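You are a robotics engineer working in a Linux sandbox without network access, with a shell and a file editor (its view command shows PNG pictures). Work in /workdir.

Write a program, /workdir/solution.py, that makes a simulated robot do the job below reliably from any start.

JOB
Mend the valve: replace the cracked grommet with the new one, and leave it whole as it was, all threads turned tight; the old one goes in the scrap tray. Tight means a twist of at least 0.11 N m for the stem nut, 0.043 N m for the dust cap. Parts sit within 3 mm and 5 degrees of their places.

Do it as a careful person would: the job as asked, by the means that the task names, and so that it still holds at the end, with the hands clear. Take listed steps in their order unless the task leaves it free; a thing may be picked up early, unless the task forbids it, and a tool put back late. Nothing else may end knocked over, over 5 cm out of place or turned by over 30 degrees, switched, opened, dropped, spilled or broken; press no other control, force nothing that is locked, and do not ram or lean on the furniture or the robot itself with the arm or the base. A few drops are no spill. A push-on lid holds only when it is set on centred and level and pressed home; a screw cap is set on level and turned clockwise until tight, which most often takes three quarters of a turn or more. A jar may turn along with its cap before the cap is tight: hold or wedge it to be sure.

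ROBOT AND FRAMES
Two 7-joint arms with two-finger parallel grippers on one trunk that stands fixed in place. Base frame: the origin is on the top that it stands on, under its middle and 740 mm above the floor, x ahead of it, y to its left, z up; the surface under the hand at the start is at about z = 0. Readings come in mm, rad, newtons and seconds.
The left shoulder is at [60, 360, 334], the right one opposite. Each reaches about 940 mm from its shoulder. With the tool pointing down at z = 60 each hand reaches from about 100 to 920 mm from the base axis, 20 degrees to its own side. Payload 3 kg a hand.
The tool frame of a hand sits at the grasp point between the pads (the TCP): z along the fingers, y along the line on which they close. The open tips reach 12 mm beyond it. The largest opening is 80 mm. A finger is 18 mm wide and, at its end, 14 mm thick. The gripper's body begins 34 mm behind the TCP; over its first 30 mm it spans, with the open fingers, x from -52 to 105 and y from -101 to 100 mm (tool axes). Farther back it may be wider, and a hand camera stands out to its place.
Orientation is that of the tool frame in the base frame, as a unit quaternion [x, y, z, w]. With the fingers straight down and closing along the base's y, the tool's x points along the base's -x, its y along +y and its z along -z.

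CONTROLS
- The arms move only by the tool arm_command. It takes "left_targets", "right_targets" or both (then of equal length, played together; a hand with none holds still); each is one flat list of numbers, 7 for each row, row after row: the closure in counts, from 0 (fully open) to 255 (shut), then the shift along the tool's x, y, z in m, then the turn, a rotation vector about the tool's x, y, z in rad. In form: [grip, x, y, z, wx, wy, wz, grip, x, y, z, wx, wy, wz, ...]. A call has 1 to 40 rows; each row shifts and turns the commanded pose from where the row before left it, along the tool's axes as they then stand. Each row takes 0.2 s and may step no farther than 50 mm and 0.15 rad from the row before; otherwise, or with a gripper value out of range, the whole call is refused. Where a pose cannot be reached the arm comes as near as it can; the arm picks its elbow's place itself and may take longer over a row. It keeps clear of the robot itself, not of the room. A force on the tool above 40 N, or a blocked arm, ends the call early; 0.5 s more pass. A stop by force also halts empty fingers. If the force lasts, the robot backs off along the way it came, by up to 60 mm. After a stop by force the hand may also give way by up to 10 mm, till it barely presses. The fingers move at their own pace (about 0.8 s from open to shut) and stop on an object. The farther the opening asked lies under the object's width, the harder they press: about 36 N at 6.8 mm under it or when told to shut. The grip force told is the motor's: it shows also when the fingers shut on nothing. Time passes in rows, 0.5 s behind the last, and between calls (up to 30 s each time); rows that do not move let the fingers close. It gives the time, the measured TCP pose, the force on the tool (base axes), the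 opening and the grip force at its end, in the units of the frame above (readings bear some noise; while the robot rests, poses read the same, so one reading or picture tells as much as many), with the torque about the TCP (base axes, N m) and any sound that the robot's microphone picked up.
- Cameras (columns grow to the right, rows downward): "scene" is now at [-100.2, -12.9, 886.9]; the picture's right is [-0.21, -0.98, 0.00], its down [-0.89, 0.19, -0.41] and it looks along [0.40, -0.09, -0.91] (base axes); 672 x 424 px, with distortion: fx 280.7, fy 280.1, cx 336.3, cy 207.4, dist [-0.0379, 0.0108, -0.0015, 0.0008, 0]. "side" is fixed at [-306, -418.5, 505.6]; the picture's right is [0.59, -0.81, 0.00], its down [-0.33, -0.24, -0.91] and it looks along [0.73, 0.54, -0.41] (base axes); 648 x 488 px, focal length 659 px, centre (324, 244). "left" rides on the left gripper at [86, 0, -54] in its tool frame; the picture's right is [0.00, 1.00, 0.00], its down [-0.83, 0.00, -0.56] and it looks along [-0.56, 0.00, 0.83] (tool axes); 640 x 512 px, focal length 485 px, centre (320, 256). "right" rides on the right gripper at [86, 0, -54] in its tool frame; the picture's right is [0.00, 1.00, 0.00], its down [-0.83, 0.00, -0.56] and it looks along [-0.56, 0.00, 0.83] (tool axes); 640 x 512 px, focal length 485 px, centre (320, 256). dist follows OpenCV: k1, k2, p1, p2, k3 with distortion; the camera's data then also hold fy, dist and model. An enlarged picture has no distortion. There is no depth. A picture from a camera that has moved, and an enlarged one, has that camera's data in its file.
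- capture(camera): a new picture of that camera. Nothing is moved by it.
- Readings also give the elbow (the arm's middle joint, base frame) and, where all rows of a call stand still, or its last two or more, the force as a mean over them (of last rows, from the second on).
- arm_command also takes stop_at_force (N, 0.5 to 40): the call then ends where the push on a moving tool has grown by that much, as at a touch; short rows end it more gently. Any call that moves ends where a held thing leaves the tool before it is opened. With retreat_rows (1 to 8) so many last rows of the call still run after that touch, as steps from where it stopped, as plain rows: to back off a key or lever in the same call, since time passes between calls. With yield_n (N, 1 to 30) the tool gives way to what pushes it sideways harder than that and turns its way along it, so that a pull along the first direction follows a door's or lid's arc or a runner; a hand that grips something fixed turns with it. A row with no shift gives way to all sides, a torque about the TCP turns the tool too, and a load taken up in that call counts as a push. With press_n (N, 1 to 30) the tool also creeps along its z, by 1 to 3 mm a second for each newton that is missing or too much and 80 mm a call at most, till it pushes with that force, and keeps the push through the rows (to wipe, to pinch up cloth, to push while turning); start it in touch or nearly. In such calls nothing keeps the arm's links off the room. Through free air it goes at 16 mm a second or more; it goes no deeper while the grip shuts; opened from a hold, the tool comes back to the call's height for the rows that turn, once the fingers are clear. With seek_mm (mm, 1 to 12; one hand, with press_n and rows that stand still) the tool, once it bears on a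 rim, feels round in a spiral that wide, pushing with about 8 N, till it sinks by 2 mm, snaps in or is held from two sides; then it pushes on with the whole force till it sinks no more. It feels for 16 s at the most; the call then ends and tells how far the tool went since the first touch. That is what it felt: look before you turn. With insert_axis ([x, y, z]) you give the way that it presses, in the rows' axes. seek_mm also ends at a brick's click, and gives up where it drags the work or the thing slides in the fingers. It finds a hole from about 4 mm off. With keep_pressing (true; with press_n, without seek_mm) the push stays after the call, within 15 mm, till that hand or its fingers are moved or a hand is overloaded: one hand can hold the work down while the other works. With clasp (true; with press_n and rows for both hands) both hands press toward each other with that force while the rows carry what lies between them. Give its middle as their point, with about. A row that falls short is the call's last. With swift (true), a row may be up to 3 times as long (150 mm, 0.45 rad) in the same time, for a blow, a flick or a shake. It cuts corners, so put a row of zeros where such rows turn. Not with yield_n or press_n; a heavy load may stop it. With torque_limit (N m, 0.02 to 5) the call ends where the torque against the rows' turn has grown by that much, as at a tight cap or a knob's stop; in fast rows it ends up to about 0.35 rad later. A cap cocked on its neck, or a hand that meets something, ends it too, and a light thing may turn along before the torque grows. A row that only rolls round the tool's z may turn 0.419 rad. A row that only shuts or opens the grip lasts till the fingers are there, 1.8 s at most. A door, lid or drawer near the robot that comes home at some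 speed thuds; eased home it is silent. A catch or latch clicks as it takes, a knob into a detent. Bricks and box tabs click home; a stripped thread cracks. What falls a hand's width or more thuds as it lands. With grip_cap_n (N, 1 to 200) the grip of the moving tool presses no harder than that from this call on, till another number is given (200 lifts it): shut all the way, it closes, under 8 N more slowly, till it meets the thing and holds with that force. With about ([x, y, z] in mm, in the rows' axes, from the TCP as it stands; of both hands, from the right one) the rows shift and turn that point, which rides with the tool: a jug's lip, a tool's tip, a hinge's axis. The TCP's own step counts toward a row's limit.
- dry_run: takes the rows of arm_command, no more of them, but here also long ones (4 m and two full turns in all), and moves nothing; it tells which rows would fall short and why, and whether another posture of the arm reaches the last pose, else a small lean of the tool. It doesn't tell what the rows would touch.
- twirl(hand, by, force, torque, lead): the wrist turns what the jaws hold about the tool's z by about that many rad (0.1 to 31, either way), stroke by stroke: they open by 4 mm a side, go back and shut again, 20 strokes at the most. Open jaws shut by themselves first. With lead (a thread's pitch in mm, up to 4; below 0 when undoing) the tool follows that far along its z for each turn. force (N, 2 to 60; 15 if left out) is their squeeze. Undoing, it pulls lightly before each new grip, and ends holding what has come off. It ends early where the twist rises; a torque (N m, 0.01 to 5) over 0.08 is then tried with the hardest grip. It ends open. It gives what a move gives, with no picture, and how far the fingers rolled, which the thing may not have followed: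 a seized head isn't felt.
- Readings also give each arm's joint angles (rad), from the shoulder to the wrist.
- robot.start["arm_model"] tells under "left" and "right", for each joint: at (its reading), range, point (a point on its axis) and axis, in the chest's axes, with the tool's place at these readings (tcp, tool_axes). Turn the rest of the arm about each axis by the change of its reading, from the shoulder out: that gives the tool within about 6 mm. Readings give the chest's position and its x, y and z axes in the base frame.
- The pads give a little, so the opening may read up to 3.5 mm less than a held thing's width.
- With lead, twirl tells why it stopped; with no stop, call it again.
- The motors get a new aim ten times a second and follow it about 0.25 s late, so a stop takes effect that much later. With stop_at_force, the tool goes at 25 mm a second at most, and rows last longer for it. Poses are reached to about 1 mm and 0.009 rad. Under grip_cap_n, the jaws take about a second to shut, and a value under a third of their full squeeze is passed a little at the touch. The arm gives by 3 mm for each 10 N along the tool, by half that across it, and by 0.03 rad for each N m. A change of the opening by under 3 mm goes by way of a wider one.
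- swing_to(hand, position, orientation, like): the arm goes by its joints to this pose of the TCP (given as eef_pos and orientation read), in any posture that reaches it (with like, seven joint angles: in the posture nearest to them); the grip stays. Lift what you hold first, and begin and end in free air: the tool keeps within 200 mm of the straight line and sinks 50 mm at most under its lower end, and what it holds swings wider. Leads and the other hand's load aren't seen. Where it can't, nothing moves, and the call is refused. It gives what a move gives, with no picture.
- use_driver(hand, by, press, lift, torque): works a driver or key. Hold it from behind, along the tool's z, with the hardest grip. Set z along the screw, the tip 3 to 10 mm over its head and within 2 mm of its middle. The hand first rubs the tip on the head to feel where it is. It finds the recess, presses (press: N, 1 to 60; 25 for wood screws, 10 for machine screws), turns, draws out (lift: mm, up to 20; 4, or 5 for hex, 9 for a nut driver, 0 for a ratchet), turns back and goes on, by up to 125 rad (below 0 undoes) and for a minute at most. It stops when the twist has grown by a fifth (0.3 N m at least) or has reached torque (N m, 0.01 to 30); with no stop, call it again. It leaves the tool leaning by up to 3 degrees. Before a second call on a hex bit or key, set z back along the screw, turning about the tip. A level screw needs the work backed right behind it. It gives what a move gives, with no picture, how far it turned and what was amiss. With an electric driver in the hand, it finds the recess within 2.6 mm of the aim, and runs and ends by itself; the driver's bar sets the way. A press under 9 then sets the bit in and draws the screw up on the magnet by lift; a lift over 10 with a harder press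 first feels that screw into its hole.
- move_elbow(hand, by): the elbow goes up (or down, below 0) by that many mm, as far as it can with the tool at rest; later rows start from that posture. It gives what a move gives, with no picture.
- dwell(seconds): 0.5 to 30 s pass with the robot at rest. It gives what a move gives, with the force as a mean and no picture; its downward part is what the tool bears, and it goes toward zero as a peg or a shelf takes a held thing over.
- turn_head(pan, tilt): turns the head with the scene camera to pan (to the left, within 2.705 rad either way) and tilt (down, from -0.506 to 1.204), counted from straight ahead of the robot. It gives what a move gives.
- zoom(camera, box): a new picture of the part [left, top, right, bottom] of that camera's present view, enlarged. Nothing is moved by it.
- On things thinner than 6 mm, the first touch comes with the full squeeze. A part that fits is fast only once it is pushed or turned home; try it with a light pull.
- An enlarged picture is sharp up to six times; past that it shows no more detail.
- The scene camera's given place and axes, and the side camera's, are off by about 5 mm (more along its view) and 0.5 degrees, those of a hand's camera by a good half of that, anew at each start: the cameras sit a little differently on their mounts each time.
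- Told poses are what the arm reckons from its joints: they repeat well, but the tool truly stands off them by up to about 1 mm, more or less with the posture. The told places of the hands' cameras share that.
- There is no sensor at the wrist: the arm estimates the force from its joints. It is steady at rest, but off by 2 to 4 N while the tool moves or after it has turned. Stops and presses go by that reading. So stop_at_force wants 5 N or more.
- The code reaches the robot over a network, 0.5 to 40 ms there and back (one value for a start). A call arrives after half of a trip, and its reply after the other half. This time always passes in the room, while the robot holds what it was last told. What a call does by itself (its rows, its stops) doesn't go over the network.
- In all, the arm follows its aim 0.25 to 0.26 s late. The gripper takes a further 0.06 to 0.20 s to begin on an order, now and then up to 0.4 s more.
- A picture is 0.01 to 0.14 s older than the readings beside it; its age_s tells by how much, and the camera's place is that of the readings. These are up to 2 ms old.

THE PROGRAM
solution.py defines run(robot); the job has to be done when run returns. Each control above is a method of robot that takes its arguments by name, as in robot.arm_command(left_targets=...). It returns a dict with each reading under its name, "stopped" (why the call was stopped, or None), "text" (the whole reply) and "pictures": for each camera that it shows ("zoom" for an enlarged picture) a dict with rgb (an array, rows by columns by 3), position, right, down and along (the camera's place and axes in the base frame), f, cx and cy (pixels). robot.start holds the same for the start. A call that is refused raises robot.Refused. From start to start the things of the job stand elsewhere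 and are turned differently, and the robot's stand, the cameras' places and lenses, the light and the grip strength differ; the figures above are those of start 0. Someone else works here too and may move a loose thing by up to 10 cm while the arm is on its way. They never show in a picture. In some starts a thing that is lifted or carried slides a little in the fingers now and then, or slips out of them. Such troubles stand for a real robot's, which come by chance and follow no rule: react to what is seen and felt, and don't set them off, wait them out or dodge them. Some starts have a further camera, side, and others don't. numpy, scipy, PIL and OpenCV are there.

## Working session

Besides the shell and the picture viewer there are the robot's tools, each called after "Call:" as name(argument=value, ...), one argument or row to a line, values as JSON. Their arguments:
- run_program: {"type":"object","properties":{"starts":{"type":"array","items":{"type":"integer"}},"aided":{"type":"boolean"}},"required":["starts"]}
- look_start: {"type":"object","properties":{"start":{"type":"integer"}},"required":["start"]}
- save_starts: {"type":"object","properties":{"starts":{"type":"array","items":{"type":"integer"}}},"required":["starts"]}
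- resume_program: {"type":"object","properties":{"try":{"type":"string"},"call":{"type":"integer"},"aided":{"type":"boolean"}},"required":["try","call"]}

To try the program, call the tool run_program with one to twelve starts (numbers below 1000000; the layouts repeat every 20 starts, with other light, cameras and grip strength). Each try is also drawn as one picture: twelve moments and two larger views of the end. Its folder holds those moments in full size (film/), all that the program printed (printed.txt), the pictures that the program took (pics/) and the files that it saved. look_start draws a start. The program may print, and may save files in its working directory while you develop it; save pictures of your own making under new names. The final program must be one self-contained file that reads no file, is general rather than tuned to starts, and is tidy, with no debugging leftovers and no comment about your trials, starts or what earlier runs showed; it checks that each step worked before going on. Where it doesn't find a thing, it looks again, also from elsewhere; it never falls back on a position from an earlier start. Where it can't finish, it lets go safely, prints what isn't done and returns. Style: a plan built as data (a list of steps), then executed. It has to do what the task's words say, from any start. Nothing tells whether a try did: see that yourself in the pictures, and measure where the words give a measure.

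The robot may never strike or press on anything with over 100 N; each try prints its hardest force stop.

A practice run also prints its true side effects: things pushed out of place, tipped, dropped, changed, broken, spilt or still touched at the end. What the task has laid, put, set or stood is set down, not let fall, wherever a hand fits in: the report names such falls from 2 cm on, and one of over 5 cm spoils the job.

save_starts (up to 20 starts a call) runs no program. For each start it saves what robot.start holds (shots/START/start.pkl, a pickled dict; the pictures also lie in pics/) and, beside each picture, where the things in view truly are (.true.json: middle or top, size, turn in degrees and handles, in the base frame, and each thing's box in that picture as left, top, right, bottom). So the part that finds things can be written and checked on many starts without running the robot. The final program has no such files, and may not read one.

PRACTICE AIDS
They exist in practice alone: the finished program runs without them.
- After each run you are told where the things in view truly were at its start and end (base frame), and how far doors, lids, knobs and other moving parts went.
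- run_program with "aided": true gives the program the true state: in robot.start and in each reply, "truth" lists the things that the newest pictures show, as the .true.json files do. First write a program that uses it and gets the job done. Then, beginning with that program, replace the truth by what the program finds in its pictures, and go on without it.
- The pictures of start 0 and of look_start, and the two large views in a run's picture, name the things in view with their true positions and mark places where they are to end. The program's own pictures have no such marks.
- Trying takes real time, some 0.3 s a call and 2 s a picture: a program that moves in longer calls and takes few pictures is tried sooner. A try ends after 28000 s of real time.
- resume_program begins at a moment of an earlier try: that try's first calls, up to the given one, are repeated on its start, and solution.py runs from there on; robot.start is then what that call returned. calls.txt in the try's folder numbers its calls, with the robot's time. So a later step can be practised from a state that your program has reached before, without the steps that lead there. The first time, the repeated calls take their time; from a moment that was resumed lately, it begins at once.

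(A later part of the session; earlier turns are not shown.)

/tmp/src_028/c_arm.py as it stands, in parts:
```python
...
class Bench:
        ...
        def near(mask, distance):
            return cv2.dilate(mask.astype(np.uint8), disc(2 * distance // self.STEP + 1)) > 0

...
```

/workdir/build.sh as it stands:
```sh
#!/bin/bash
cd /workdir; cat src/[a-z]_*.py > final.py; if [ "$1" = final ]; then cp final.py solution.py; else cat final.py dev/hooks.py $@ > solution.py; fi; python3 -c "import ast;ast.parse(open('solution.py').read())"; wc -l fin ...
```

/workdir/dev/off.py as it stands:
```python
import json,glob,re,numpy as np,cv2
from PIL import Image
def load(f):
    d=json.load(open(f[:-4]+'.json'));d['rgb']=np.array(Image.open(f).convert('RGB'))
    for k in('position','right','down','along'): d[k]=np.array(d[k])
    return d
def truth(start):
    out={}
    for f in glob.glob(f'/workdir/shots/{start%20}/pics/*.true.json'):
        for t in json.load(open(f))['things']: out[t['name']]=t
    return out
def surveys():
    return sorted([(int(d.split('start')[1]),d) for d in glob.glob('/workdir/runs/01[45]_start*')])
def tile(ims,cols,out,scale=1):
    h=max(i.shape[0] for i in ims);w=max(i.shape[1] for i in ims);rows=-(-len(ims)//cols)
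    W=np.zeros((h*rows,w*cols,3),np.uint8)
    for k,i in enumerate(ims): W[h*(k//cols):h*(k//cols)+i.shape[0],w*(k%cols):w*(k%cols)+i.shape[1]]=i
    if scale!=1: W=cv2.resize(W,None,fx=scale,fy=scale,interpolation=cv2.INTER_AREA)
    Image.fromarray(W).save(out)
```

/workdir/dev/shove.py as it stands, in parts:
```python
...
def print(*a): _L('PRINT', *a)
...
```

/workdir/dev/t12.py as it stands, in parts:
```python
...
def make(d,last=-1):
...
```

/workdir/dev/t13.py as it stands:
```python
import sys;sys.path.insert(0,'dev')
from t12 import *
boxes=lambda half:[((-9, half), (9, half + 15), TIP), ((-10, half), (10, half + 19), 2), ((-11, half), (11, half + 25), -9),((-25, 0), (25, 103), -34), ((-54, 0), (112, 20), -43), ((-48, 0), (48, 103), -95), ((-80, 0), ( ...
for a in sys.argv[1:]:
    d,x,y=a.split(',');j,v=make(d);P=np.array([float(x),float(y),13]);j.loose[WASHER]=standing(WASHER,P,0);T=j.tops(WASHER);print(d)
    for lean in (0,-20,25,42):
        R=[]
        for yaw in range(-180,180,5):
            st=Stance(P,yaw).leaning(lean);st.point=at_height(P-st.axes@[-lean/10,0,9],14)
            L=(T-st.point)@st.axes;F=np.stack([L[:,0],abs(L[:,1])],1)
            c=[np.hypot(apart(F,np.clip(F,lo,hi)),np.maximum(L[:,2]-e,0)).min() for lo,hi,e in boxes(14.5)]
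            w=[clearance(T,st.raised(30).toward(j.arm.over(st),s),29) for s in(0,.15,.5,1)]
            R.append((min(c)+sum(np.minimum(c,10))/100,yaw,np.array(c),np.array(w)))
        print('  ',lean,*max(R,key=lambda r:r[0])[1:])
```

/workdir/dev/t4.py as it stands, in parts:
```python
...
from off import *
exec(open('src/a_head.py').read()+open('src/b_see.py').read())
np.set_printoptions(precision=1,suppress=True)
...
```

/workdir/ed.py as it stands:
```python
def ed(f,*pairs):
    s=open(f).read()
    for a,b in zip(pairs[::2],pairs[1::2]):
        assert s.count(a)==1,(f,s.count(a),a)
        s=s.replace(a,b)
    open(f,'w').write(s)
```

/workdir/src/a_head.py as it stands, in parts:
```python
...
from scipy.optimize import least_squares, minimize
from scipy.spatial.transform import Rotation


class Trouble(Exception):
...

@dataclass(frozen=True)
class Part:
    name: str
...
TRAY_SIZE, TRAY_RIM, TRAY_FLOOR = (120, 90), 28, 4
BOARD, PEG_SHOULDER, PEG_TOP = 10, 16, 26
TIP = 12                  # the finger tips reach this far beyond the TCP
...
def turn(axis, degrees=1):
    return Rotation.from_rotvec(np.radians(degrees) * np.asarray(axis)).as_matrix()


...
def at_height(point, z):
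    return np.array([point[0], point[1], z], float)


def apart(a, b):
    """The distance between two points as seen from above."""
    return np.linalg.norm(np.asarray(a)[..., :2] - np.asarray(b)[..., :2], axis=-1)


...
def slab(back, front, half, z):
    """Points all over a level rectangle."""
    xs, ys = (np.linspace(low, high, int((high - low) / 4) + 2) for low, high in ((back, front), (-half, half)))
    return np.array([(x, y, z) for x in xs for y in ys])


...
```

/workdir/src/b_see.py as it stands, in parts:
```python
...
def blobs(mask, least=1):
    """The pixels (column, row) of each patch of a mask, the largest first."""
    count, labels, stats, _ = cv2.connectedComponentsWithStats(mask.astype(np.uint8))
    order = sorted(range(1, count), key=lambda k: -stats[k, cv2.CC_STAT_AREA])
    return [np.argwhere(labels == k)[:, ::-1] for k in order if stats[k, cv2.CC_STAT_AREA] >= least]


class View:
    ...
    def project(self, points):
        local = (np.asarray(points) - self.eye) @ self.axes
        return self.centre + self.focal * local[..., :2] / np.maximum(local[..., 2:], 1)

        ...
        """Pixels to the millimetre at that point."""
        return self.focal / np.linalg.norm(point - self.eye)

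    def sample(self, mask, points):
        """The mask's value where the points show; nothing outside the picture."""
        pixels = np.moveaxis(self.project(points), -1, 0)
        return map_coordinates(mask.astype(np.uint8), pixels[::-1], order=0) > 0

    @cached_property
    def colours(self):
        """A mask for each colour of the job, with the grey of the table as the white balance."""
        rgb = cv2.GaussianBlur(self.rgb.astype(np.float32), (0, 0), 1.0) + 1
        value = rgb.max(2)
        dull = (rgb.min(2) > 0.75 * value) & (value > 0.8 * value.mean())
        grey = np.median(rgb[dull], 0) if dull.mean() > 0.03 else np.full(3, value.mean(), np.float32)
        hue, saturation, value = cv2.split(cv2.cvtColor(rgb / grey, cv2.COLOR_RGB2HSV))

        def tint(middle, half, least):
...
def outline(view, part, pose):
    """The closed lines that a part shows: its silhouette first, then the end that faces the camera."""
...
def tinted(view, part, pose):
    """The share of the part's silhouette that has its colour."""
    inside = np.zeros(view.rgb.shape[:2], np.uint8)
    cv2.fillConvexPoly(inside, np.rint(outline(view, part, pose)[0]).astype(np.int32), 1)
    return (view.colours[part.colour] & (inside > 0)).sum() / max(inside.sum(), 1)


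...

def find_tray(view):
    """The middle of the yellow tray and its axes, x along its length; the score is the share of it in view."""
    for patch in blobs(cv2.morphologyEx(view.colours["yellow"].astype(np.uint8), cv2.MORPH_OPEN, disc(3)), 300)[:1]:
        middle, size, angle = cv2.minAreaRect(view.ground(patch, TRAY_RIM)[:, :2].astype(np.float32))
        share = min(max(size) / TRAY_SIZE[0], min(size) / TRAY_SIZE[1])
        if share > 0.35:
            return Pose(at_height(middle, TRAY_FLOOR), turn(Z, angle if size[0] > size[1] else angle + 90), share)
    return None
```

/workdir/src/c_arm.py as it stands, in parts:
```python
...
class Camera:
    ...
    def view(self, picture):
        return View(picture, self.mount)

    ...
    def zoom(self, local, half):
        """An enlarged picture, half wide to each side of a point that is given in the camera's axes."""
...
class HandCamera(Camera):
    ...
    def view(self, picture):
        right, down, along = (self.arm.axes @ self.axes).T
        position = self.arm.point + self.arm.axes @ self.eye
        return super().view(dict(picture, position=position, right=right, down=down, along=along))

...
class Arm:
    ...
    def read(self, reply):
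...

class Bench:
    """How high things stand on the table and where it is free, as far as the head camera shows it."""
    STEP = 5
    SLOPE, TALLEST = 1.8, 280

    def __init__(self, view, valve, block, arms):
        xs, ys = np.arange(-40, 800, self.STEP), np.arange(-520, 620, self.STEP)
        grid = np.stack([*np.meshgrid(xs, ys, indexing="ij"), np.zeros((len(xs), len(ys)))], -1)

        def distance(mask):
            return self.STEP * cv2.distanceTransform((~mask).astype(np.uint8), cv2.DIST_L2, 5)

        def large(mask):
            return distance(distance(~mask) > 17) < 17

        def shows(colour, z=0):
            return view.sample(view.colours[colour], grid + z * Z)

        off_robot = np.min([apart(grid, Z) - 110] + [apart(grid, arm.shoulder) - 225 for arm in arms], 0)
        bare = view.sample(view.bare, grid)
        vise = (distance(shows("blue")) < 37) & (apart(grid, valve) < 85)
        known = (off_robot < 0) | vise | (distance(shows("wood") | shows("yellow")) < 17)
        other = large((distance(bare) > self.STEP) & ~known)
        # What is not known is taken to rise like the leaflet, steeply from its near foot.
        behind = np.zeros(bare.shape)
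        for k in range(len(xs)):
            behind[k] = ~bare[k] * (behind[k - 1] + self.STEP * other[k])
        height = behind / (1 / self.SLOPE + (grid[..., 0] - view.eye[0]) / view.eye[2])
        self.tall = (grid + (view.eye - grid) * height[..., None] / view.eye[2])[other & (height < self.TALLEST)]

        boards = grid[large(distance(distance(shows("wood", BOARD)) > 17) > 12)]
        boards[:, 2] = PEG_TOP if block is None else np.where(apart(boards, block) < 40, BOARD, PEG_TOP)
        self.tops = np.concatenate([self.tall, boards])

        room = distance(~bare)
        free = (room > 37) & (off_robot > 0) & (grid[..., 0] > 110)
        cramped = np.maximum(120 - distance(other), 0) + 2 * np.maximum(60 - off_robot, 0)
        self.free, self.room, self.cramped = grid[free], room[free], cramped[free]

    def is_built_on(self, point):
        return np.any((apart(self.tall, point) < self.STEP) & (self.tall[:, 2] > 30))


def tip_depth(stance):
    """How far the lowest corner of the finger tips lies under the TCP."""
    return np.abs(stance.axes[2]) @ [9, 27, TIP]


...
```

```bash
cd /workdir && python3 - <<'E'
import sys;sys.path.insert(0,'dev')
from off import *
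for s in range(20):
    T=truth(s)
    def g(k):
        for n,t in T.items():
            if k in n: return [round(x) for x in t.get('centre',t.get('top'))[:2]]+[round(t.get('yaw',0))]
    print(s,'cap',g('dust cap')[:2],'leaf',g('leaflet'),'tray',g('scrap')[:2],'new',g('new grommet')[:2],[(n,g(n)) for n in T if n not in ['new grommet', 'seat washer', 'stem nut', 'dust cap', 'cracked grommet', 'scrap', 'leaflet']])
print(truth(0)['leaflet'])
E
python3 - <<'E'
import sys;sys.path.insert(0,'/workdir/dev')
from off import *
import os
os.chdir('/workdir')
seen={}
for d in sorted(glob.glob('runs/0[123]*_start*')):
    s=int(d.split('start')[1])
    heads=[f for f in sorted(glob.glob(d+'/pics/*zoom.png'),key=lambda f:int(f.split('/')[-1].split('_')[0]))[:4] if json.load(open(f[:-4]+'.json'))['position'][2]>700]
    if len(heads)>=1: seen[s%20]=heads[min(1,len(heads)-1)]
print(seen)
tile([load(seen[k])['rgb'] for k in sorted(seen)],4,'pics/a.png',0.7)
E
```

```text
0 cap [250, 100] leaf [472, 152, -99] tray [270, -160] new [287, -8] [('peg stand', [250, 300, -90])]
1 cap [250, 150] leaf [469, 197, -78] tray [270, -110] new [180, 25] [('peg stand', [250, 350, -90])]
2 cap [200, 150] leaf [429, 261, -90] tray [220, -110] new [167, 34] [('oil can', [530, 701, -70]), ('scrap tray', [220, -110, -90]), ('peg stand', [200, 350, -90]), ('round peg block', [167, 34, -125])]
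3 cap [300, 100] leaf [554, 61, -100] tray [342, -33] new [223, -24] [('torch', [610, -440, -65]), ('oil can', [630, 650, -70]), ('peg stand', [300, 300, -90]), ('scrap tray', [342, -33, -91])]
4 cap [300, 100] leaf [569, 52, -86] tray [356, -48] new [252, -69] [('oil can', [630, 650, -70])]
5 cap [200, 50] leaf [406, 152, -73] tray [220, -210] new [144, -78] [('peg stand', [200, 250, -90]), ('oil can', [530, 600, -70]), ('torch', [510, -490, -65])]
6 cap [250, 0] leaf [420, 112, -86] tray [195, -226] new [320, -224] [('round peg block', [320, -224, -100]), ('torch', [560, -540, -65]), ('scrap tray', [195, -226, 4])]
7 cap [300, 200] leaf [565, 219, -83] tray [320, -60] new [265, 75] [('peg stand', [300, 400, -90]), ('oil can', [630, 750, -70])]
8 cap [300, 150] leaf [532, 60, -106] tray [320, -110] new [224, -5] [('oil can', [630, 700, -70]), ('peg stand', [300, 350, -90]), ('torch', [610, -390, -65])]
9 cap [200, 100] leaf [397, 226, -85] tray [220, -160] new [200, -28] [('torch', [510, -440, -65]), ('peg stand', [200, 300, -90])]
10 cap [200, 50] leaf [473, 88, -97] tray [220, -210] new [130, -109] [('torch', [510, -490, -65])]
11 cap [300, 100] leaf [530, 153, -106] tray [271, -128] new [235, 11] [('torch', [610, -440, -65]), ('oil can', [630, 650, -70])]
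12 cap [250, 100] leaf [508, 112, -106] tray [270, -160] new [270, -31] [('scrap tray', [270, -160, -90]), ('round peg block', [270, -31, -119]), ('torch', [560, -440, -65]), ('peg stand', [250, 300, -90])]
13 cap [300, 100] leaf [547, 4, -110] tray [262, -122] new [282, -27] [('peg stand', [300, 300, -90])]
14 cap [200, 200] leaf [440, 270, -81] tray [220, -60] new [127, 46] [('peg stand', [200, 400, -90]), ('oil can', [530, 751, -70])]
15 cap [250, 100] leaf [519, 145, -78] tray [270, -160] new [196, -21] [('peg stand', [250, 300, -90]), ('torch', [560, -440, -65]), ('oil can', [580, 650, -70])]
16 cap [250, 0] leaf [538, -25, -97] tray [270, -260] new [190, -141] [('scrap tray', [270, -260, -90]), ('torch', [560, -540, -65]), ('round peg block', [190, -141, -80]), ('peg stand', [250, 200, -90])]
17 cap [150, 200] leaf [407, 139, -95] tray [170, -60] new [82, 110] [('oil can', [480, 750, -70]), ('peg stand', [150, 400, -90])]
18 cap [250, 100] leaf [473, 97, -101] tray [270, -160] new [222, -42] [('peg stand', [250, 300, -90]), ('torch', [560, -440, -65])]
19 cap [250, 100] leaf [452, 28, -87] tray [270, -160] new [266, -29] [('oil can', [580, 650, -70]), ('peg stand', [250, 300, -90])]
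{'name': 'leaflet', 'centre': [472.0, 152.0, 133.0], 'size': [420.0, 193.0, 265.0], 'yaw': -99.0, 'tilt': 0, 'foot_top_z': [0.0, 265.0], 'box': [0, 0, 475, 370]}
{1: 'runs/030_start21/pics/012_zoom.png', 2: 'runs/031_start42/pics/013_zoom.png', 3: 'runs/031_start43/pics/008_zoom.png', 4: 'runs/028_start104/pics/008_zoom.png', 5: 'runs/031_start45/pics/008_zoom.png', 6: 'runs/031_start46/pics/008_zoom.png', 10: 'runs/028_start110/pics/008_zoom.png', 11: 'runs/024_start11/pics/007_zoom.png', 12: 'runs/026_start12/pics/007_zoom.png', 13: 'runs/026_start13/pics/007_zoom.png', 14: 'runs/031_start54/pics/013_zoom.png', 15: 'runs/026_start15/pics/008_zoom.png', 16: 'runs/026_start16/pics/008_zoom.png', 17: 'runs/031_start57/pics/013_zoom.png', 19: 'runs/026_start19/pics/008_zoom.png', 7: 'runs/031_start47/pics/011_zoom.png', 8: 'runs/024_start8/pics/008_zoom.png', 9: 'runs/031_start49/pics/013_zoom.png', 0: 'runs/030_start20/pics/008_zoom.png', 18: 'runs/026_start18/pics/007_zoom.png'}
```

View /workdir/pics/a.png

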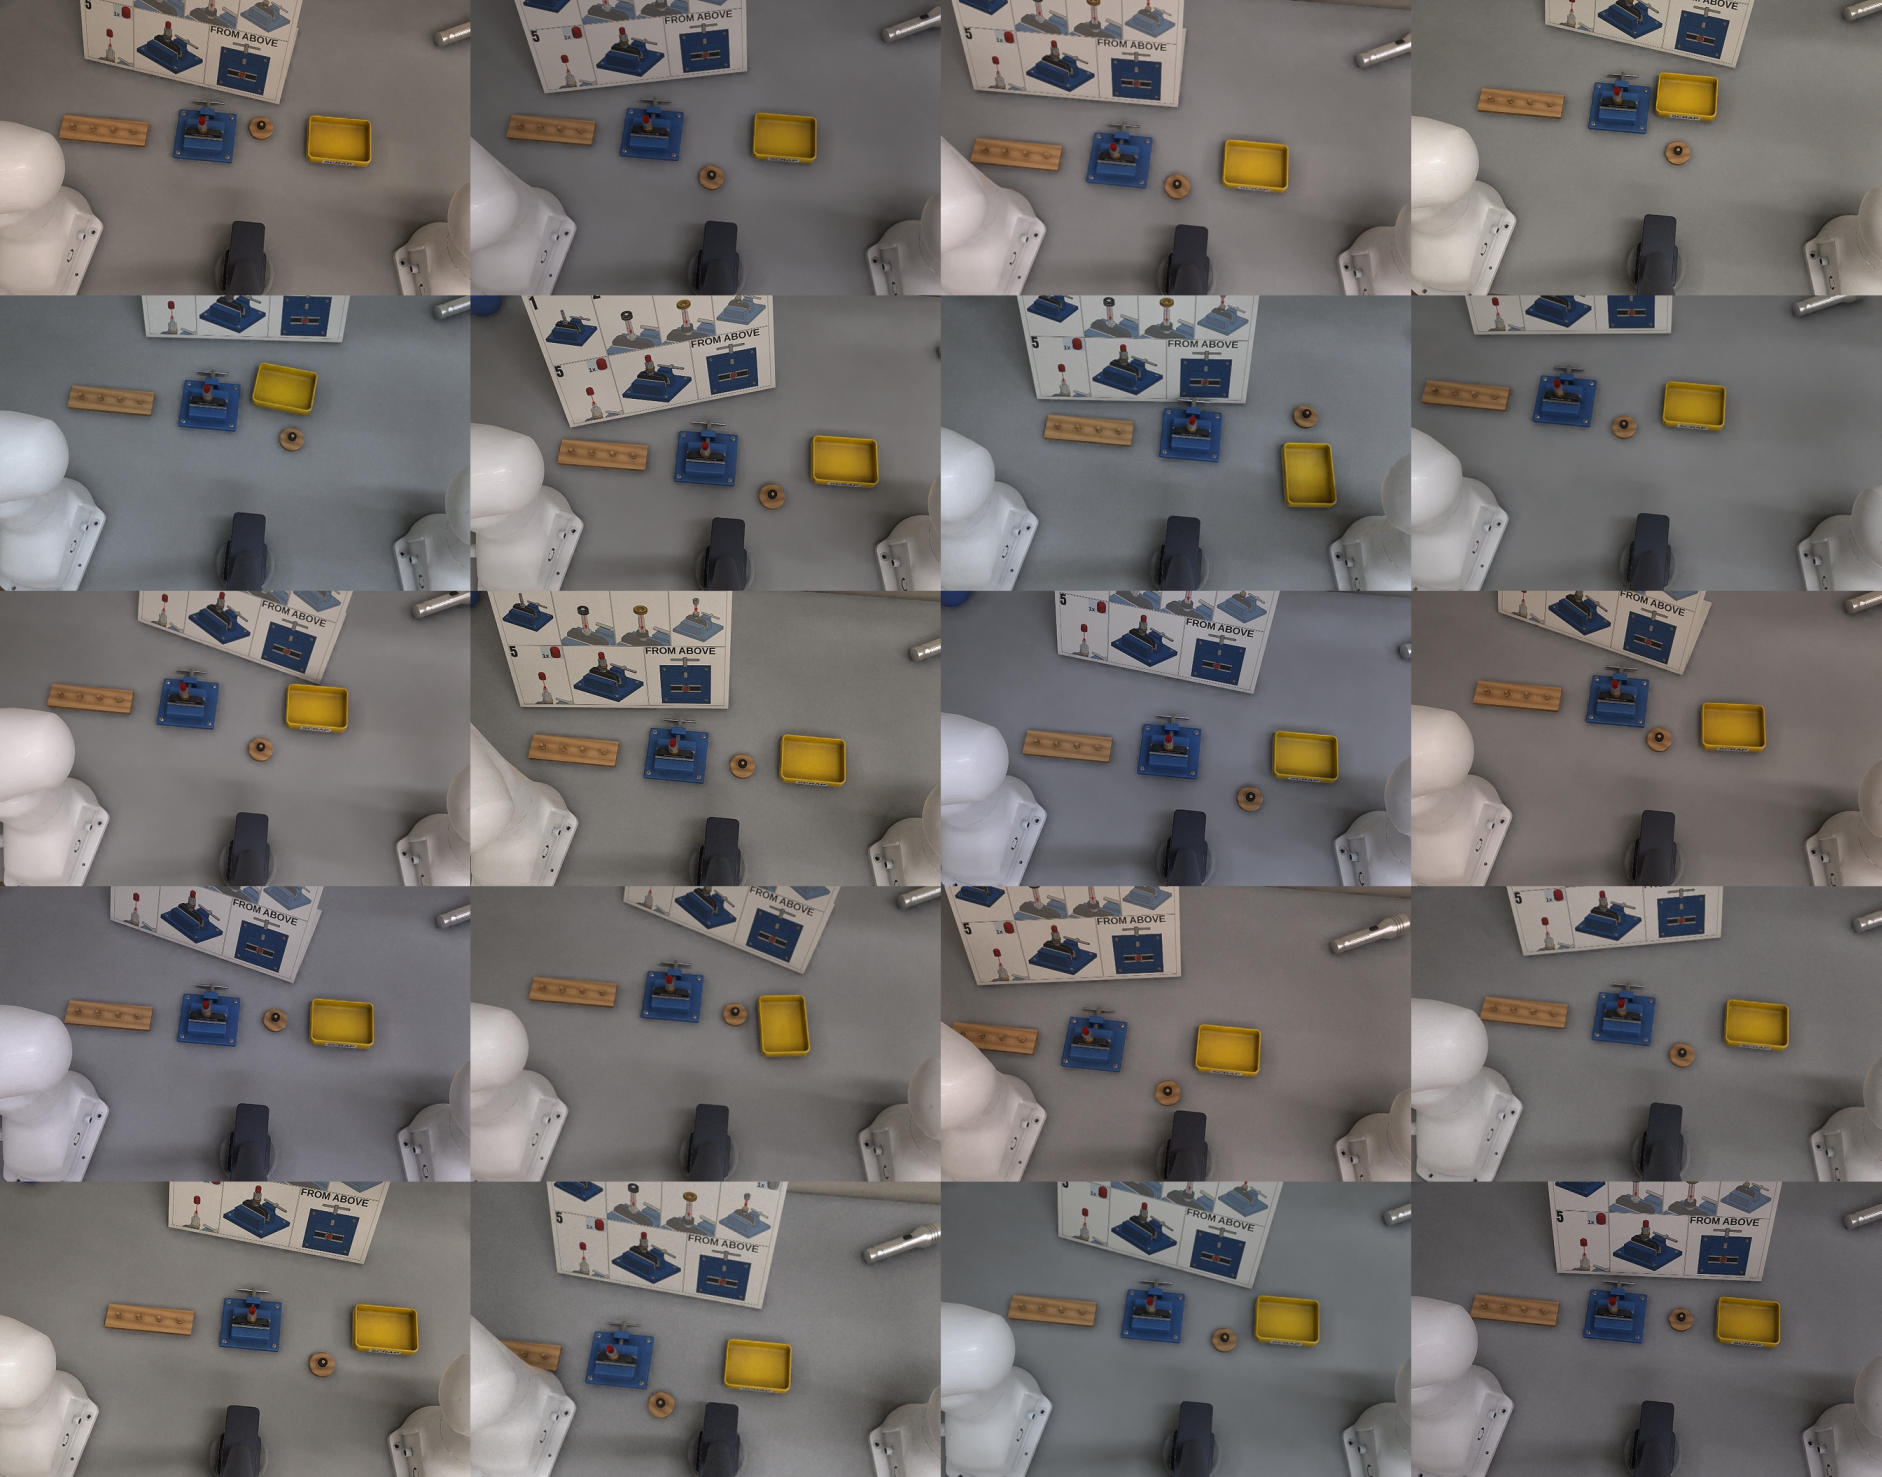

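```bash
cd /workdir && python3 - <<'E'
import re
s=open('src/c_arm.py').read()
a=s.index('class Bench:');b=s.index('def tip_depth')
s=s[:a]+'''class Bench:
    """How high things stand on the table and where it is free, as far as the head camera shows it."""
    STEP = 5

    def __init__(self, view, valve, block, arms):
        xs, ys = np.arange(-40, 620, self.STEP), np.arange(-480, 540, self.STEP)
        grid = np.stack([*np.meshgrid(xs, ys, indexing="ij"), np.zeros((len(xs), len(ys)))], -1)

        def distance(mask):
            return self.STEP * cv2.distanceTransform((~mask).astype(np.uint8), cv2.DIST_L2, 5)

        def large(mask):
            return distance(distance(~mask) > 17) < 17

        def shows(colour, z=0):
            return view.sample(view.colours[colour], grid + z * Z)

        off_robot = np.min([apart(grid, Z) - 110] + [apart(grid, arm.shoulder) - 225 for arm in arms], 0)
        bare = view.sample(view.bare, grid)
        vise = (distance(shows("blue")) < 37) & (apart(grid, valve) < 85)
        unknown = ~bare & (off_robot > 0) & ~vise & (distance(shows("wood") | shows("yellow")) > 17)
        leaflet = find_leaflet(grid, unknown & view.sample(~view.bare, grid))
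        other = large(unknown & (distance(view.sample(view.cover(view.project(leaflet)), grid)) > 12))
        # Whatever else is there is taken to rise like the leaflet, steeply from its near foot.
        ramp = np.zeros(bare.shape)
        for k in range(len(xs)):
            ramp[k] = ~bare[k] * (ramp[k - 1] + self.STEP * other[k])
        self.tall = np.concatenate([leaflet, grid[other] + np.outer(leaflet_height(ramp[other]), Z)])

        boards = grid[large(distance(distance(shows("wood", BOARD)) > 17) > 12)]
        boards[:, 2] = PEG_TOP if block is None else np.where(apart(boards, block) < 40, BOARD, PEG_TOP)
        self.tops = np.concatenate([self.tall, boards])

        room = distance(~bare)
        free = (room > 37) & (off_robot > 0) & (grid[..., 0] > 110)
        cramped = np.maximum(120 - distance(large(unknown)), 0) + 2 * np.maximum(60 - off_robot, 0)
        self.free, self.room, self.cramped = grid[free], room[free], cramped[free]

    def is_built_on(self, point):
        return np.any((apart(self.tall, point) < self.STEP) & (self.tall[:, 2] > 30))


'''+s[b:]
open('src/c_arm.py','w').write(s)
from ed import ed
ed('src/b_see.py','''    @cached_property
    def colours(self):''','''    def cover(self, pixels):
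        """The mask of all that lies between these pixels."""
        hull = cv2.convexHull(np.rint(pixels).astype(np.int32))
        return cv2.fillConvexPoly(np.zeros(self.rgb.shape[:2], np.uint8), hull, 1) > 0

    @cached_property
    def colours(self):''',
'''    inside = np.zeros(view.rgb.shape[:2], np.uint8)
    cv2.fillConvexPoly(inside, np.rint(outline(view, part, pose)[0]).astype(np.int32), 1)
    return (view.colours[part.colour] & (inside > 0)).sum() / max(inside.sum(), 1)
''','''    inside = view.cover(outline(view, part, pose)[0])
    return (view.colours[part.colour] & inside).sum() / max(inside.sum(), 1)
''',
'''def find_tray(view):''','''def find_leaflet(grid, unknown):
    """Points all over the leaflet, which leans back from the near edge of the table's largest unknown patch."""
    cells = blobs(unknown)[0]
    feet = np.array([grid[cells[cells[:, 0] == column, 1].min(), column] for column in np.unique(cells[:, 0])])
    axes = turn(Z, -np.degrees(np.arctan(theilslopes(feet[:, 0], feet[:, 1])[0])))
    back, along, _ = (feet @ axes).T
    along = along[np.abs(back - np.median(back)) < 12]
    sheet = slab(0, LEAFLET_SIZE[0], max(LEAFLET_SIZE[1] - np.ptp(along) / 2, np.ptp(along) / 2), 0)
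    sheet[:, 2] = leaflet_height(sheet[:, 0])
    return (sheet + [np.median(back), (along.min() + along.max()) / 2, 0]) @ axes.T


def find_tray(view):''')
ed('src/a_head.py','''from scipy.spatial.transform import Rotation
''','''from scipy.spatial.transform import Rotation
from scipy.stats import theilslopes
''','''BOARD, PEG_SHOULDER''','''LEAFLET_SIZE, LEAFLET_SLOPE = (195, 420, 270), 1.9
BOARD, PEG_SHOULDER''','''@dataclass
class Stance:''','''def leaflet_height(behind_foot):
    return np.minimum(LEAFLET_SLOPE * (behind_foot + 2), LEAFLET_SIZE[2])


@dataclass
class Stance:''')
E
./build.sh
cat > dev/t14.py <<'E'
import sys;sys.path.insert(0,'dev')
from t12 import *
import time
for d in sorted(glob.glob('runs/02[4678]_start*')+glob.glob('runs/03[01]_start*')):
    try: t=time.time();j,v=make(d,1);t=time.time()-t
    except Exception as e: print(d,'skip',repr(e)[:50]);continue
    L=truth(int(d.split('start')[1]))['leaflet'];A=turn(Z,L['yaw']+90);c=at_height(L['centre'],0)
    T=j.bench.tall;n=np.argmax(np.all(T[:,:2]%5==0,1)) or len(T)
    l=(T[:n]-c)@A
    o=T[n:];near=o[(o[:,0]<430)&(abs(o[:,1])<350)]
    print(d[5:],'front %.0f right %.0f left %.0f'%(-96.5-l[:,0].min(),-210-l[:,1].min(),l[:,1].max()-210),'other',len(o),'near',len(near),near[:1],round(t,1))
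E
python3 dev/t14.py
```

```text
1325 final.py
024_start10 front 2 right 8 left 8 other 1626 near 38 [[ -40. -155.   13.]] 0.3
024_start11 front 6 right 6 left 11 other 1797 near 0 [] 0.3
024_start2 front 122 right 531 left 64 other 0 near 0 [] 0.3
024_start3 front 11 right 1 left 1 other 1689 near 52 [[ -40. -155.   13.]] 0.3
024_start5 front 28 right 11 left 77 other 1664 near 0 [] 0.3
024_start6 front 7 right -1 left 15 other 1415 near 38 [[ -40. -155.   13.]] 0.3
024_start8 front 12 right 4 left 10 other 1833 near 43 [[ -40. -155.   13.]] 0.3
024_start9 front 7 right 3 left 12 other 1858 near 22 [[ -40. -155.   13.]] 0.3
026_start12 front 8 right 1 left 13 other 1886 near 0 [] 0.3
026_start13 front 10 right 6 left 11 other 1795 near 0 [] 0.3
026_start15 front 8 right 1 left 4 other 2004 near 0 [] 0.3
026_start16 front 8 right -1 left 8 other 1375 near 43 [[ -40. -155.   13.]] 0.3
026_start18 front 5 right 9 left 6 other 1981 near 38 [[ -40. -155.   13.]] 0.3
026_start19 front 5 right -2 left 8 other 1829 near 34 [[ -40. -155.   13.]] 0.3
026_start37 front -2 right 3 left 56 other 3607 near 837 [[290. -55.  13.]] 0.3
026_start9 front 7 right 8 left 12 other 1713 near 34 [[ -40. -155.   13.]] 0.3
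027_start20 front 5 right 4 left 6 other 1737 near 38 [[ -40. -155.   13.]] 0.4
027_start21 front 6 right 4 left 12 other 1872 near 38 [[ -40. -155.   13.]] 0.3
027_start22 front 372 right 531 left 64 other 0 near 0 [] 0.3
027_start26 front 6 right 4 left 20 other 1589 near 30 [[ -40. -155.   13.]] 0.3
027_start27 front 15 right -2 left 14 other 1896 near 22 [[ -40. -155.   13.]] 0.3
027_start37 front 95 right -20 left 431 other 3713 near 837 [[290. -55.  13.]] 0.3
028_start100 front 6 right 6 left 7 other 1966 near 0 [] 0.3
028_start101 front 11 right 5 left 7 other 1741 near 43 [[ -40. -155.   13.]] 0.3
028_start102 front 372 right 531 left 64 other 0 near 0 [] 0.3
028_start103 front 11 right -0 left 10 other 1875 near 0 [] 0.3
028_start104 front 7 right 2 left 10 other 1798 near 0 [] 0.3
028_start105 front 33 right 18 left 86 other 1522 near 43 [[ -40. -155.   13.]] 0.3
runs/028_start106 skip TypeError("'NoneType' object is not subscriptable"
028_start107 front 9 right 7 left 4 other 1795 near 43 [[ -40. -155.   13.]] 0.3
028_start110 front 6 right 2 left 3 other 1598 near 22 [[ -40. -155.   13.]] 0.3
028_start117 front 91 right -24 left 450 other 3680 near 835 [[290. -55.  13.]] 0.3
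030_start106 front 8 right 11 left 15 other 1619 near 38 [[ -40. -155.   13.]] 0.4
030_start20 front 6 right 5 left 6 other 1746 near 38 [[ -40. -155.   13.]] 0.3
030_start21 front 6 right 4 left 12 other 1851 near 41 [[ -40. -155.   13.]] 0.3
030_start22 front 372 right 531 left 64 other 0 near 0 [] 0.4
030_start26 front 7 right 4 left 15 other 1589 near 22 [[ -40. -155.   13.]] 0.4
030_start27 front 16 right 4 left 9 other 1907 near 0 [] 0.4
030_start37 front -3 right 2 left 61 other 3650 near 876 [[290. -55.  13.]] 0.4
031_start42 front 372 right 531 left 64 other 0 near 0 [] 0.3
031_start43 front 11 right 9 left 11 other 1884 near 0 [] 0.3
031_start45 front 86 right 248 left 86 other 1698 near 127 [[ -40. -155.   13.]] 0.3
031_start46 front 7 right -1 left 20 other 1446 near 38 [[ -40. -155.   13.]] 0.3
031_start47 front 12 right -1 left 13 other 1707 near 0 [] 0.2
031_start49 front 8 right 3 left 12 other 1512 near 52 [[ -40. -155.   13.]] 0.2
031_start54 front 8 right 6 left 6 other 1727 near 49 [[ -40. -155.   13.]] 0.3
031_start57 front 86 right -24 left 450 other 3434 near 914 [[ -40. -155.   13.]] 0.3
```

```bash
cd /workdir && python3 - <<'E'
s=open('src/b_see.py').read()
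a=s.index('def find_leaflet');b=s.index('def find_tray')
s=s[:a]+'''def find_leaflet(view, valve):
    """Points all over the leaflet that leans back behind the valve, placed so that the bare table ends at its foot."""
    def placed(points, pose):
        sheet = points + np.outer(leaflet_height(points[:, 0]), Z)
        return at_height(valve[:2] + pose[:2], 0) + sheet @ turn(Z, pose[2]).T

    def misfit(pose, points):
        covered = (points[:, 0] > 0) & (np.abs(points[:, 1]) < half)
        return np.mean(view.sample(view.bare, placed(points, pose)) == covered)

    half = LEAFLET_SIZE[1] / 2
    foot = slab(-20, 20, half + 20, 0)
    rough = min(product(range(50, 260, 10), range(-200, 201, 25), range(-28, 29, 4)), key=lambda pose: misfit(pose, foot[::7]))
    options = {"initial_simplex": rough + np.eye(4, 3) * [5, 12, 2]}
    return placed(slab(0, LEAFLET_SIZE[0], half + 2, 0), minimize(misfit, rough, (foot,), "Nelder-Mead", options=options).x)


'''+s[b:]
open('src/b_see.py','w').write(s)
from ed import ed
ed('src/a_head.py','from scipy.stats import theilslopes\n','','np.minimum(LEAFLET_SLOPE * (behind_foot + 2), LEAFLET_SIZE[2])','np.clip(LEAFLET_SLOPE * behind_foot, 0, LEAFLET_SIZE[2])')
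ed('src/c_arm.py','find_leaflet(grid, unknown & view.sample(~view.bare, grid))','find_leaflet(view, valve)')
E
./build.sh; sed -i 's/near=o\[(o\[:,0\]<430)/near=o[(o[:,0]>20)\&(o[:,0]<430)/' dev/t14.py; python3 dev/t14.py
```

```text
1329 final.py
024_start10 front 7 right 6 left -0 other 1629 near 0 [] 0.6
024_start11 front 10 right 4 left 1 other 1801 near 0 [] 0.6
024_start2 front 7 right 1 left 5 other 1906 near 0 [] 0.6
024_start3 front 18 right 5 left 4 other 1689 near 0 [] 0.6
024_start5 front 8 right -1 left 8 other 1677 near 0 [] 0.6
024_start6 front 8 right -1 left 5 other 1417 near 0 [] 0.6
024_start8 front 12 right -7 left 11 other 1830 near 0 [] 0.6
024_start9 front 9 right 7 left 0 other 1854 near 0 [] 0.6
026_start12 front 10 right -4 left 8 other 1886 near 0 [] 0.6
026_start13 front 12 right -2 left 10 other 1795 near 0 [] 0.6
026_start15 front 11 right 2 left 2 other 2004 near 0 [] 0.6
026_start16 front 11 right 1 left 5 other 1375 near 0 [] 0.6
026_start18 front 6 right -3 left 7 other 1981 near 0 [] 0.6
026_start19 front 8 right -0 left 5 other 1829 near 0 [] 0.6
026_start37 front 7 right 2 left 4 other 2766 near 29 [[ 410. -285.   10.]] 0.6
026_start9 front 10 right 4 left 3 other 1713 near 0 [] 0.6
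027_start20 front 9 right 6 left -1 other 1739 near 0 [] 0.6
027_start21 front 11 right -5 left 11 other 1872 near 0 [] 0.6
027_start22 front 9 right 6 left -1 other 1822 near 0 [] 0.6
027_start26 front 9 right 3 left 4 other 1599 near 0 [] 0.6
027_start27 front 17 right 0 left 7 other 1896 near 0 [] 0.6
027_start37 front 6 right 4 left 0 other 2794 near 29 [[ 410. -285.   10.]] 0.6
028_start100 front 6 right -3 left 8 other 1966 near 0 [] 0.6
028_start101 front 12 right 4 left 1 other 1743 near 0 [] 0.6
028_start102 front 9 right -1 left 8 other 1622 near 0 [] 0.6
028_start103 front 18 right 3 left 9 other 1875 near 0 [] 0.6
028_start104 front 9 right -4 left 8 other 1798 near 0 [] 0.6
028_start105 front 10 right -0 left 5 other 1544 near 0 [] 0.6
runs/028_start106 skip TypeError("'NoneType' object is not subscriptable"
028_start107 front 10 right 5 left -1 other 1795 near 0 [] 0.6
028_start110 front 11 right 4 left 1 other 1598 near 0 [] 0.6
028_start117 front 6 right 2 left 2 other 2761 near 27 [[ 415. -285.   10.]] 0.6
030_start106 front 7 right 2 left 2 other 1625 near 0 [] 0.6
030_start20 front 9 right -0 left 5 other 1746 near 0 [] 0.6
030_start21 front 12 right -1 left 7 other 1851 near 0 [] 0.6
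030_start22 front 8 right 3 left 3 other 1794 near 0 [] 0.6
030_start26 front 10 right 3 left 3 other 1594 near 0 [] 0.6
030_start27 front 20 right -2 left 11 other 1917 near 0 [] 0.6
030_start37 front 7 right 4 left 1 other 2775 near 33 [[ 410. -285.   10.]] 0.6
031_start42 front 10 right 6 left -1 other 1652 near 0 [] 0.6
031_start43 front 14 right 9 left 2 other 1886 near 0 [] 0.6
031_start45 front 11 right -1 left 7 other 1628 near 0 [] 0.6
031_start46 front 8 right -6 left 11 other 1452 near 0 [] 0.6
031_start47 front 16 right 7 left 2 other 1703 near 0 [] 0.6
031_start49 front 10 right 8 left -1 other 1512 near 0 [] 0.6
031_start54 front 10 right 4 left 1 other 1727 near 0 [] 0.6
031_start57 front 5 right 3 left 1 other 2384 near 18 [[ 415. -285.   10.]] 0.6
```

```bash
cd /workdir && python3 - <<'E'
s=open('src/b_see.py').read()
a=s.index('def find_leaflet');b=s.index('def find_tray')
s=s[:a]+'''def find_leaflet(view, valve):
    """Points all over the leaflet that leans back behind the valve, placed so that the bare table ends at its foot."""
    def placed(points, pose):
        sheet = points + np.outer(leaflet_height(points[:, 0]), Z)
        return at_height(valve[:2] + pose[:2], 0) + sheet @ turn(Z, pose[2]).T

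    def misfit(pose):
        return np.mean(view.sample(view.bare, placed(foot, pose)) == covered)

    half = LEAFLET_SIZE[1] / 2
    foot = slab(-20, 20, half + 20, 0)
    covered = (foot[:, 0] > 0) & (np.abs(foot[:, 1]) < half)
    best, span = np.array([160, 0, 0]), np.array([110, 200, 28])
    for count in (17, 9, 9, 9):
        best, span = min(product(*np.linspace(best - span, best + span, count).T), key=misfit), span * 4 / count
    return placed(slab(0, LEAFLET_SIZE[0], half + 2, 0), best)


'''+s[b:]
open('src/b_see.py','w').write(s)
E
./build.sh; python3 dev/t14.py | awk '{print $1,$3,$5,$7,$11,$NF}' | paste - - - ; python3 dev/t12.py runs/031_start42,353,20 runs/031_start45,396,-90 runs/031_start49,332,-8 runs/031_start43,452,152 runs/031_start57,300,-110
```

```text
1330 final.py
024_start10 7 4 1 0 1.1	024_start11 9 8 -3 0 1.1	024_start2 9 8 -1 0 1.1
024_start3 17 5 4 0 1.1	024_start5 9 3 4 0 1.2	024_start6 9 1 3 0 1.1
024_start8 13 -90 96 117 1.1	024_start9 10 8 -0 0 1.1	026_start12 10 1 3 0 1.2
026_start13 11 6 1 0 1.1	026_start15 10 1 4 0 1.1	026_start16 10 1 5 0 1.1
026_start18 6 -5 9 0 1.1	026_start19 8 -1 5 0 1.2	026_start37 6 1 4 29 1.1
026_start9 10 5 2 0 1.2	027_start20 9 5 -1 0 1.1	027_start21 12 -2 8 0 1.1
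027_start22 9 6 -1 0 1.1	027_start26 8 -0 5 0 1.1	027_start27 16 4 3 0 1.2
027_start37 6 3 2 29 1.1	028_start100 6 8 -4 0 1.1	028_start101 13 1 4 0 1.1
028_start102 10 -1 8 0 1.1	028_start103 18 -1 12 0 1.1	028_start104 10 -3 8 0 1.1
028_start105 9 -0 6 0 1.1	runs/028_start106 TypeError("'NoneType' is subscriptable"  subscriptable"	028_start107 11 6 -1 0 1.1
028_start110 10 5 0 0 1.1	028_start117 7 2 3 27 1.1	030_start106 9 1 5 0 1.2
030_start20 10 7 -2 0 1.1	030_start21 12 3 3 0 1.1	030_start22 9 4 1 0 1.1
030_start26 9 3 2 0 1.1	030_start27 18 5 4 0 1.2	030_start37 7 6 -0 33 1.1
031_start42 9 1 3 0 1.1	031_start43 14 6 4 0 1.2	031_start45 13 4 3 0 1.2
031_start46 10 -1 7 0 1.2	031_start47 18 -1 9 0 1.1	031_start49 10 5 2 0 1.1
031_start54 11 6 -0 0 1.1	031_start57 5 2 3 18 1.1	
runs/031_start42 there is no room for the hand at the seat washer
runs/031_start45 there is no room for the hand at the seat washer
runs/031_start49 there is no room for the hand at the seat washer
runs/031_start43 there is no room for the hand at the seat washer
runs/031_start57 [ 299. -110.   13.] 15 -10 7
```

View /workdir/pics/a.png

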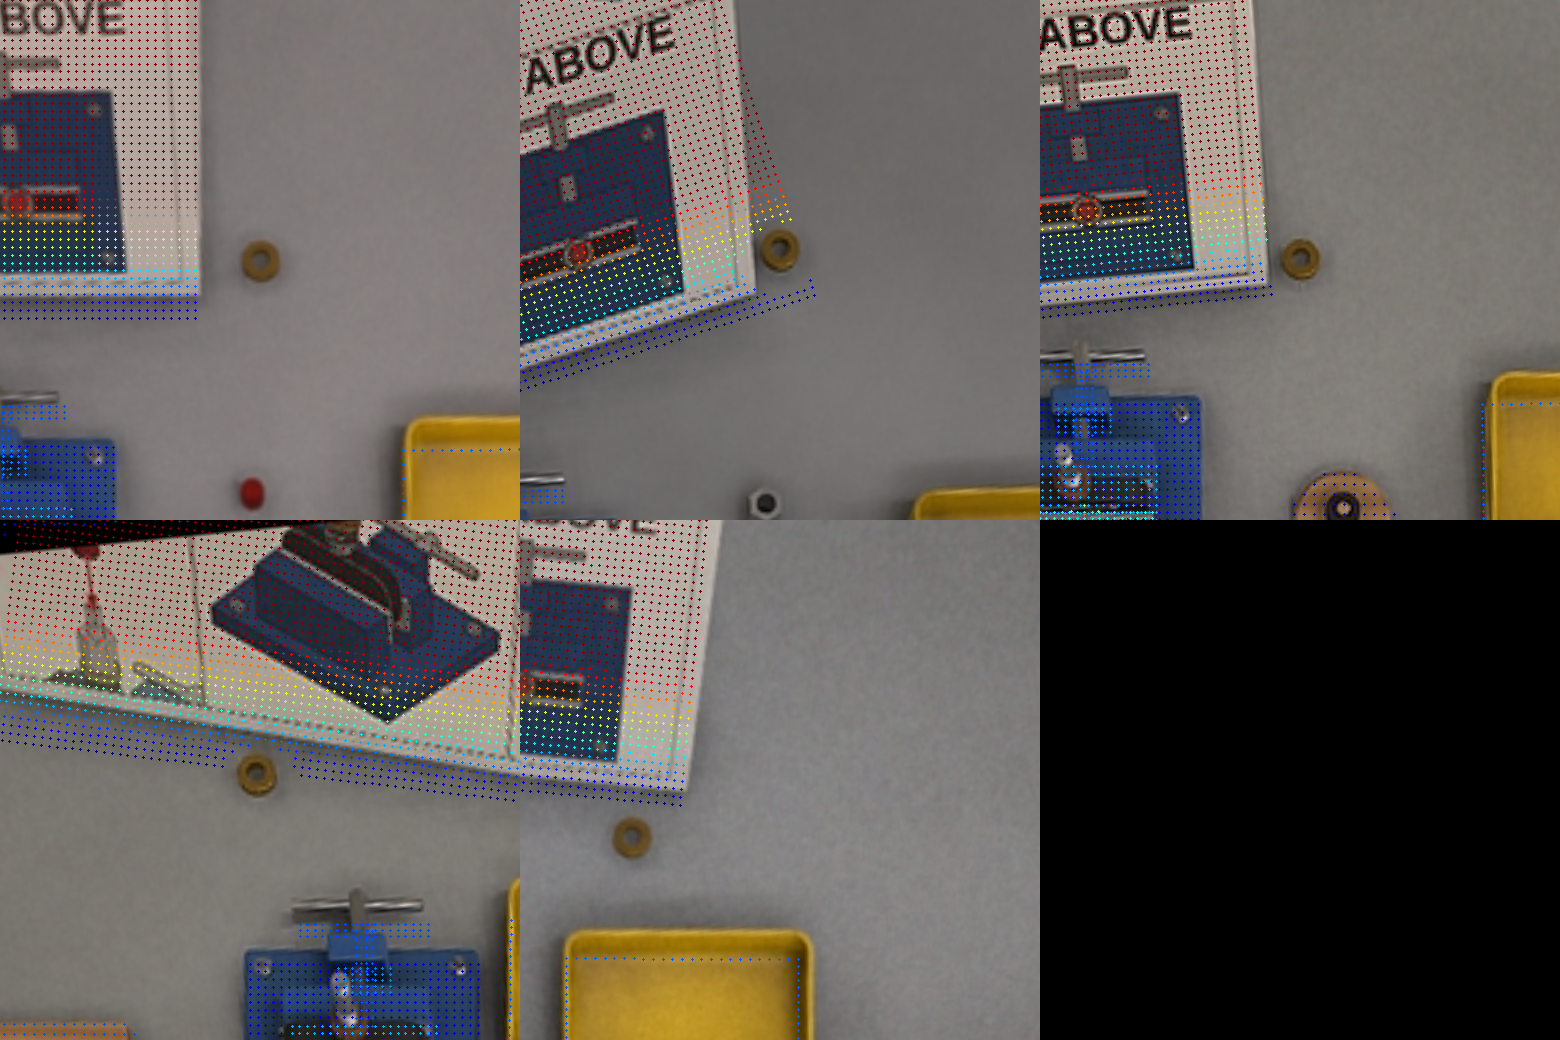

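```bash
cd /workdir && python3 - <<'E'
s=open('src/b_see.py').read()
a=s.index('def find_leaflet');b=s.index('def find_tray')
s=s[:a]+'''def find_leaflet(view, valve):
    """Points all over the leaflet that leans back behind the valve: the bare table ends at the shade along its foot."""
    def placed(points, pose):
        sheet = points + np.outer(leaflet_height(points[:, 0]), Z)
        return at_height(valve[:2] + pose[:2], 0) + sheet @ turn(Z, pose[2]).T

    def misfit(pose):
        return np.mean(view.sample(view.bare, placed(foot, pose)) == covered)

    half, shade = LEAFLET_SIZE[1] / 2, 8
    foot = slab(-30, 30, half + 40, 0)[::3]
    covered = (foot[:, 0] > -shade) & (np.abs(foot[:, 1]) < half)
    best, span = np.array([160, 0, 0]), np.array([110, 200, 28])
    for count in (25, 9, 9):
        best, span = min(product(*np.linspace(best - span, best + span, count).T), key=misfit), span * 3 / count
    return placed(slab(0, LEAFLET_SIZE[0], half + 2, 0), best)


'''+s[b:]
open('src/b_see.py','w').write(s)
E
./build.sh; python3 dev/t14.py | awk '{print $1,$3,$5,$7,$11,$NF}' | paste - - - ; python3 dev/t12.py runs/031_start42,353,20 runs/031_start45,396,-90 runs/031_start49,332,-8 runs/031_start43,452,152 runs/031_start57,300,-110; python3 dev/t13.py runs/031_start42,353,20  runs/031_start49,332,-8 runs/031_start43,452,152
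```

```text
1330 final.py
024_start10 -3 1 5 0 1.8	024_start11 2 12 -5 0 1.8	024_start2 -2 0 6 0 1.8
024_start3 4 -3 11 0 1.7	024_start5 -3 1 5 0 1.7	024_start6 -2 3 1 0 1.7
024_start8 3 -2 7 0 1.7	024_start9 0 1 6 0 1.8	026_start12 0 -3 8 0 1.7
026_start13 1 5 3 0 1.7	026_start15 -0 4 -0 0 1.7	026_start16 2 3 4 0 1.8
026_start18 -2 -3 9 0 1.8	026_start19 -2 1 3 0 1.7	026_start37 -4 2 3 29 1.7
026_start9 -0 -3 9 0 1.8	027_start20 -2 -0 5 0 1.7	027_start21 1 -2 8 0 1.7
027_start22 -1 -2 8 0 1.7	027_start26 -1 4 2 0 1.7	027_start27 8 -2 10 0 1.7
027_start37 -4 -1 7 29 1.7	028_start100 -4 6 -2 0 1.7	028_start101 3 -1 7 0 1.7
028_start102 0 -6 13 0 1.7	028_start103 6 2 9 0 1.7	028_start104 -1 0 4 0 1.7
028_start105 0 2 3 0 1.7	runs/028_start106 TypeError("'NoneType' is subscriptable"  subscriptable"	028_start107 0 -1 6 0 1.7
028_start110 2 1 5 0 1.7	028_start117 -4 -3 7 27 1.7	030_start106 -0 -3 9 0 1.7
030_start20 -1 2 2 0 1.7	030_start21 2 -2 10 0 1.6	030_start22 -0 -2 9 0 1.7
030_start26 -2 4 2 0 1.7	030_start27 10 3 6 0 1.7	030_start37 -3 1 5 33 1.7
031_start42 -2 -0 4 0 1.7	031_start43 3 9 1 0 1.7	031_start45 1 -3 10 0 1.7
031_start46 -2 -7 11 0 1.7	031_start47 7 -5 14 0 1.7	031_start49 1 7 -1 0 1.7
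031_start54 -1 3 2 0 1.7	031_start57 -5 1 3 18 1.7	
runs/031_start42 [352.  19.  14.] 60 -20 10
runs/031_start45 [396. -93.  14.] -90 42 8
runs/031_start49 [332.  -9.  14.] 75 -20 3
runs/031_start43 [451. 152.  13.] 0 -10 2
runs/031_start57 [ 299. -110.   13.] 15 -10 8
runs/031_start42
   0 50 [15. 13. 16. 10.  0.  8.  0.] [ 0.  1.  9. 23.]
   -20 65 [19. 24. 29. 30. 11. 44. 35.] [17. 17. 18. 11.]
   25 -80 [32. 36. 38. 17.  9. 31. 12.] [14. 14.  2.  0.]
   42 -55 [28. 31. 35. 27. 25. 38. 24.] [19. 14.  0.  0.]
runs/031_start49
   0 -100 [10. 11. 10.  0.  0.  0.  0.] [0. 0. 0. 2.]
   -20 80 [10. 15. 15. 11.  4. 20.  9.] [10. 10. 12.  2.]
   25 -90 [13. 15. 14. 12.  9. 20.  8.] [6. 7. 1. 1.]
   42 -85 [15. 16. 18. 24. 18. 25. 30.] [6. 5. 9. 0.]
runs/031_start43
   0 -5 [ 4.  7. 12. 10.  0. 18.  6.] [ 4. 10. 23. 43.]
   -20 -5 [ 5. 11. 18. 25.  6. 55. 23.] [11. 23. 36. 44.]
   25 175 [ 4. 12. 19. 27.  0. 43. 11.] [1. 0. 0. 0.]
   42 170 [ 5. 14. 23.  7. 12.  0.  0.] [ 0. 16. 12.  0.]
```

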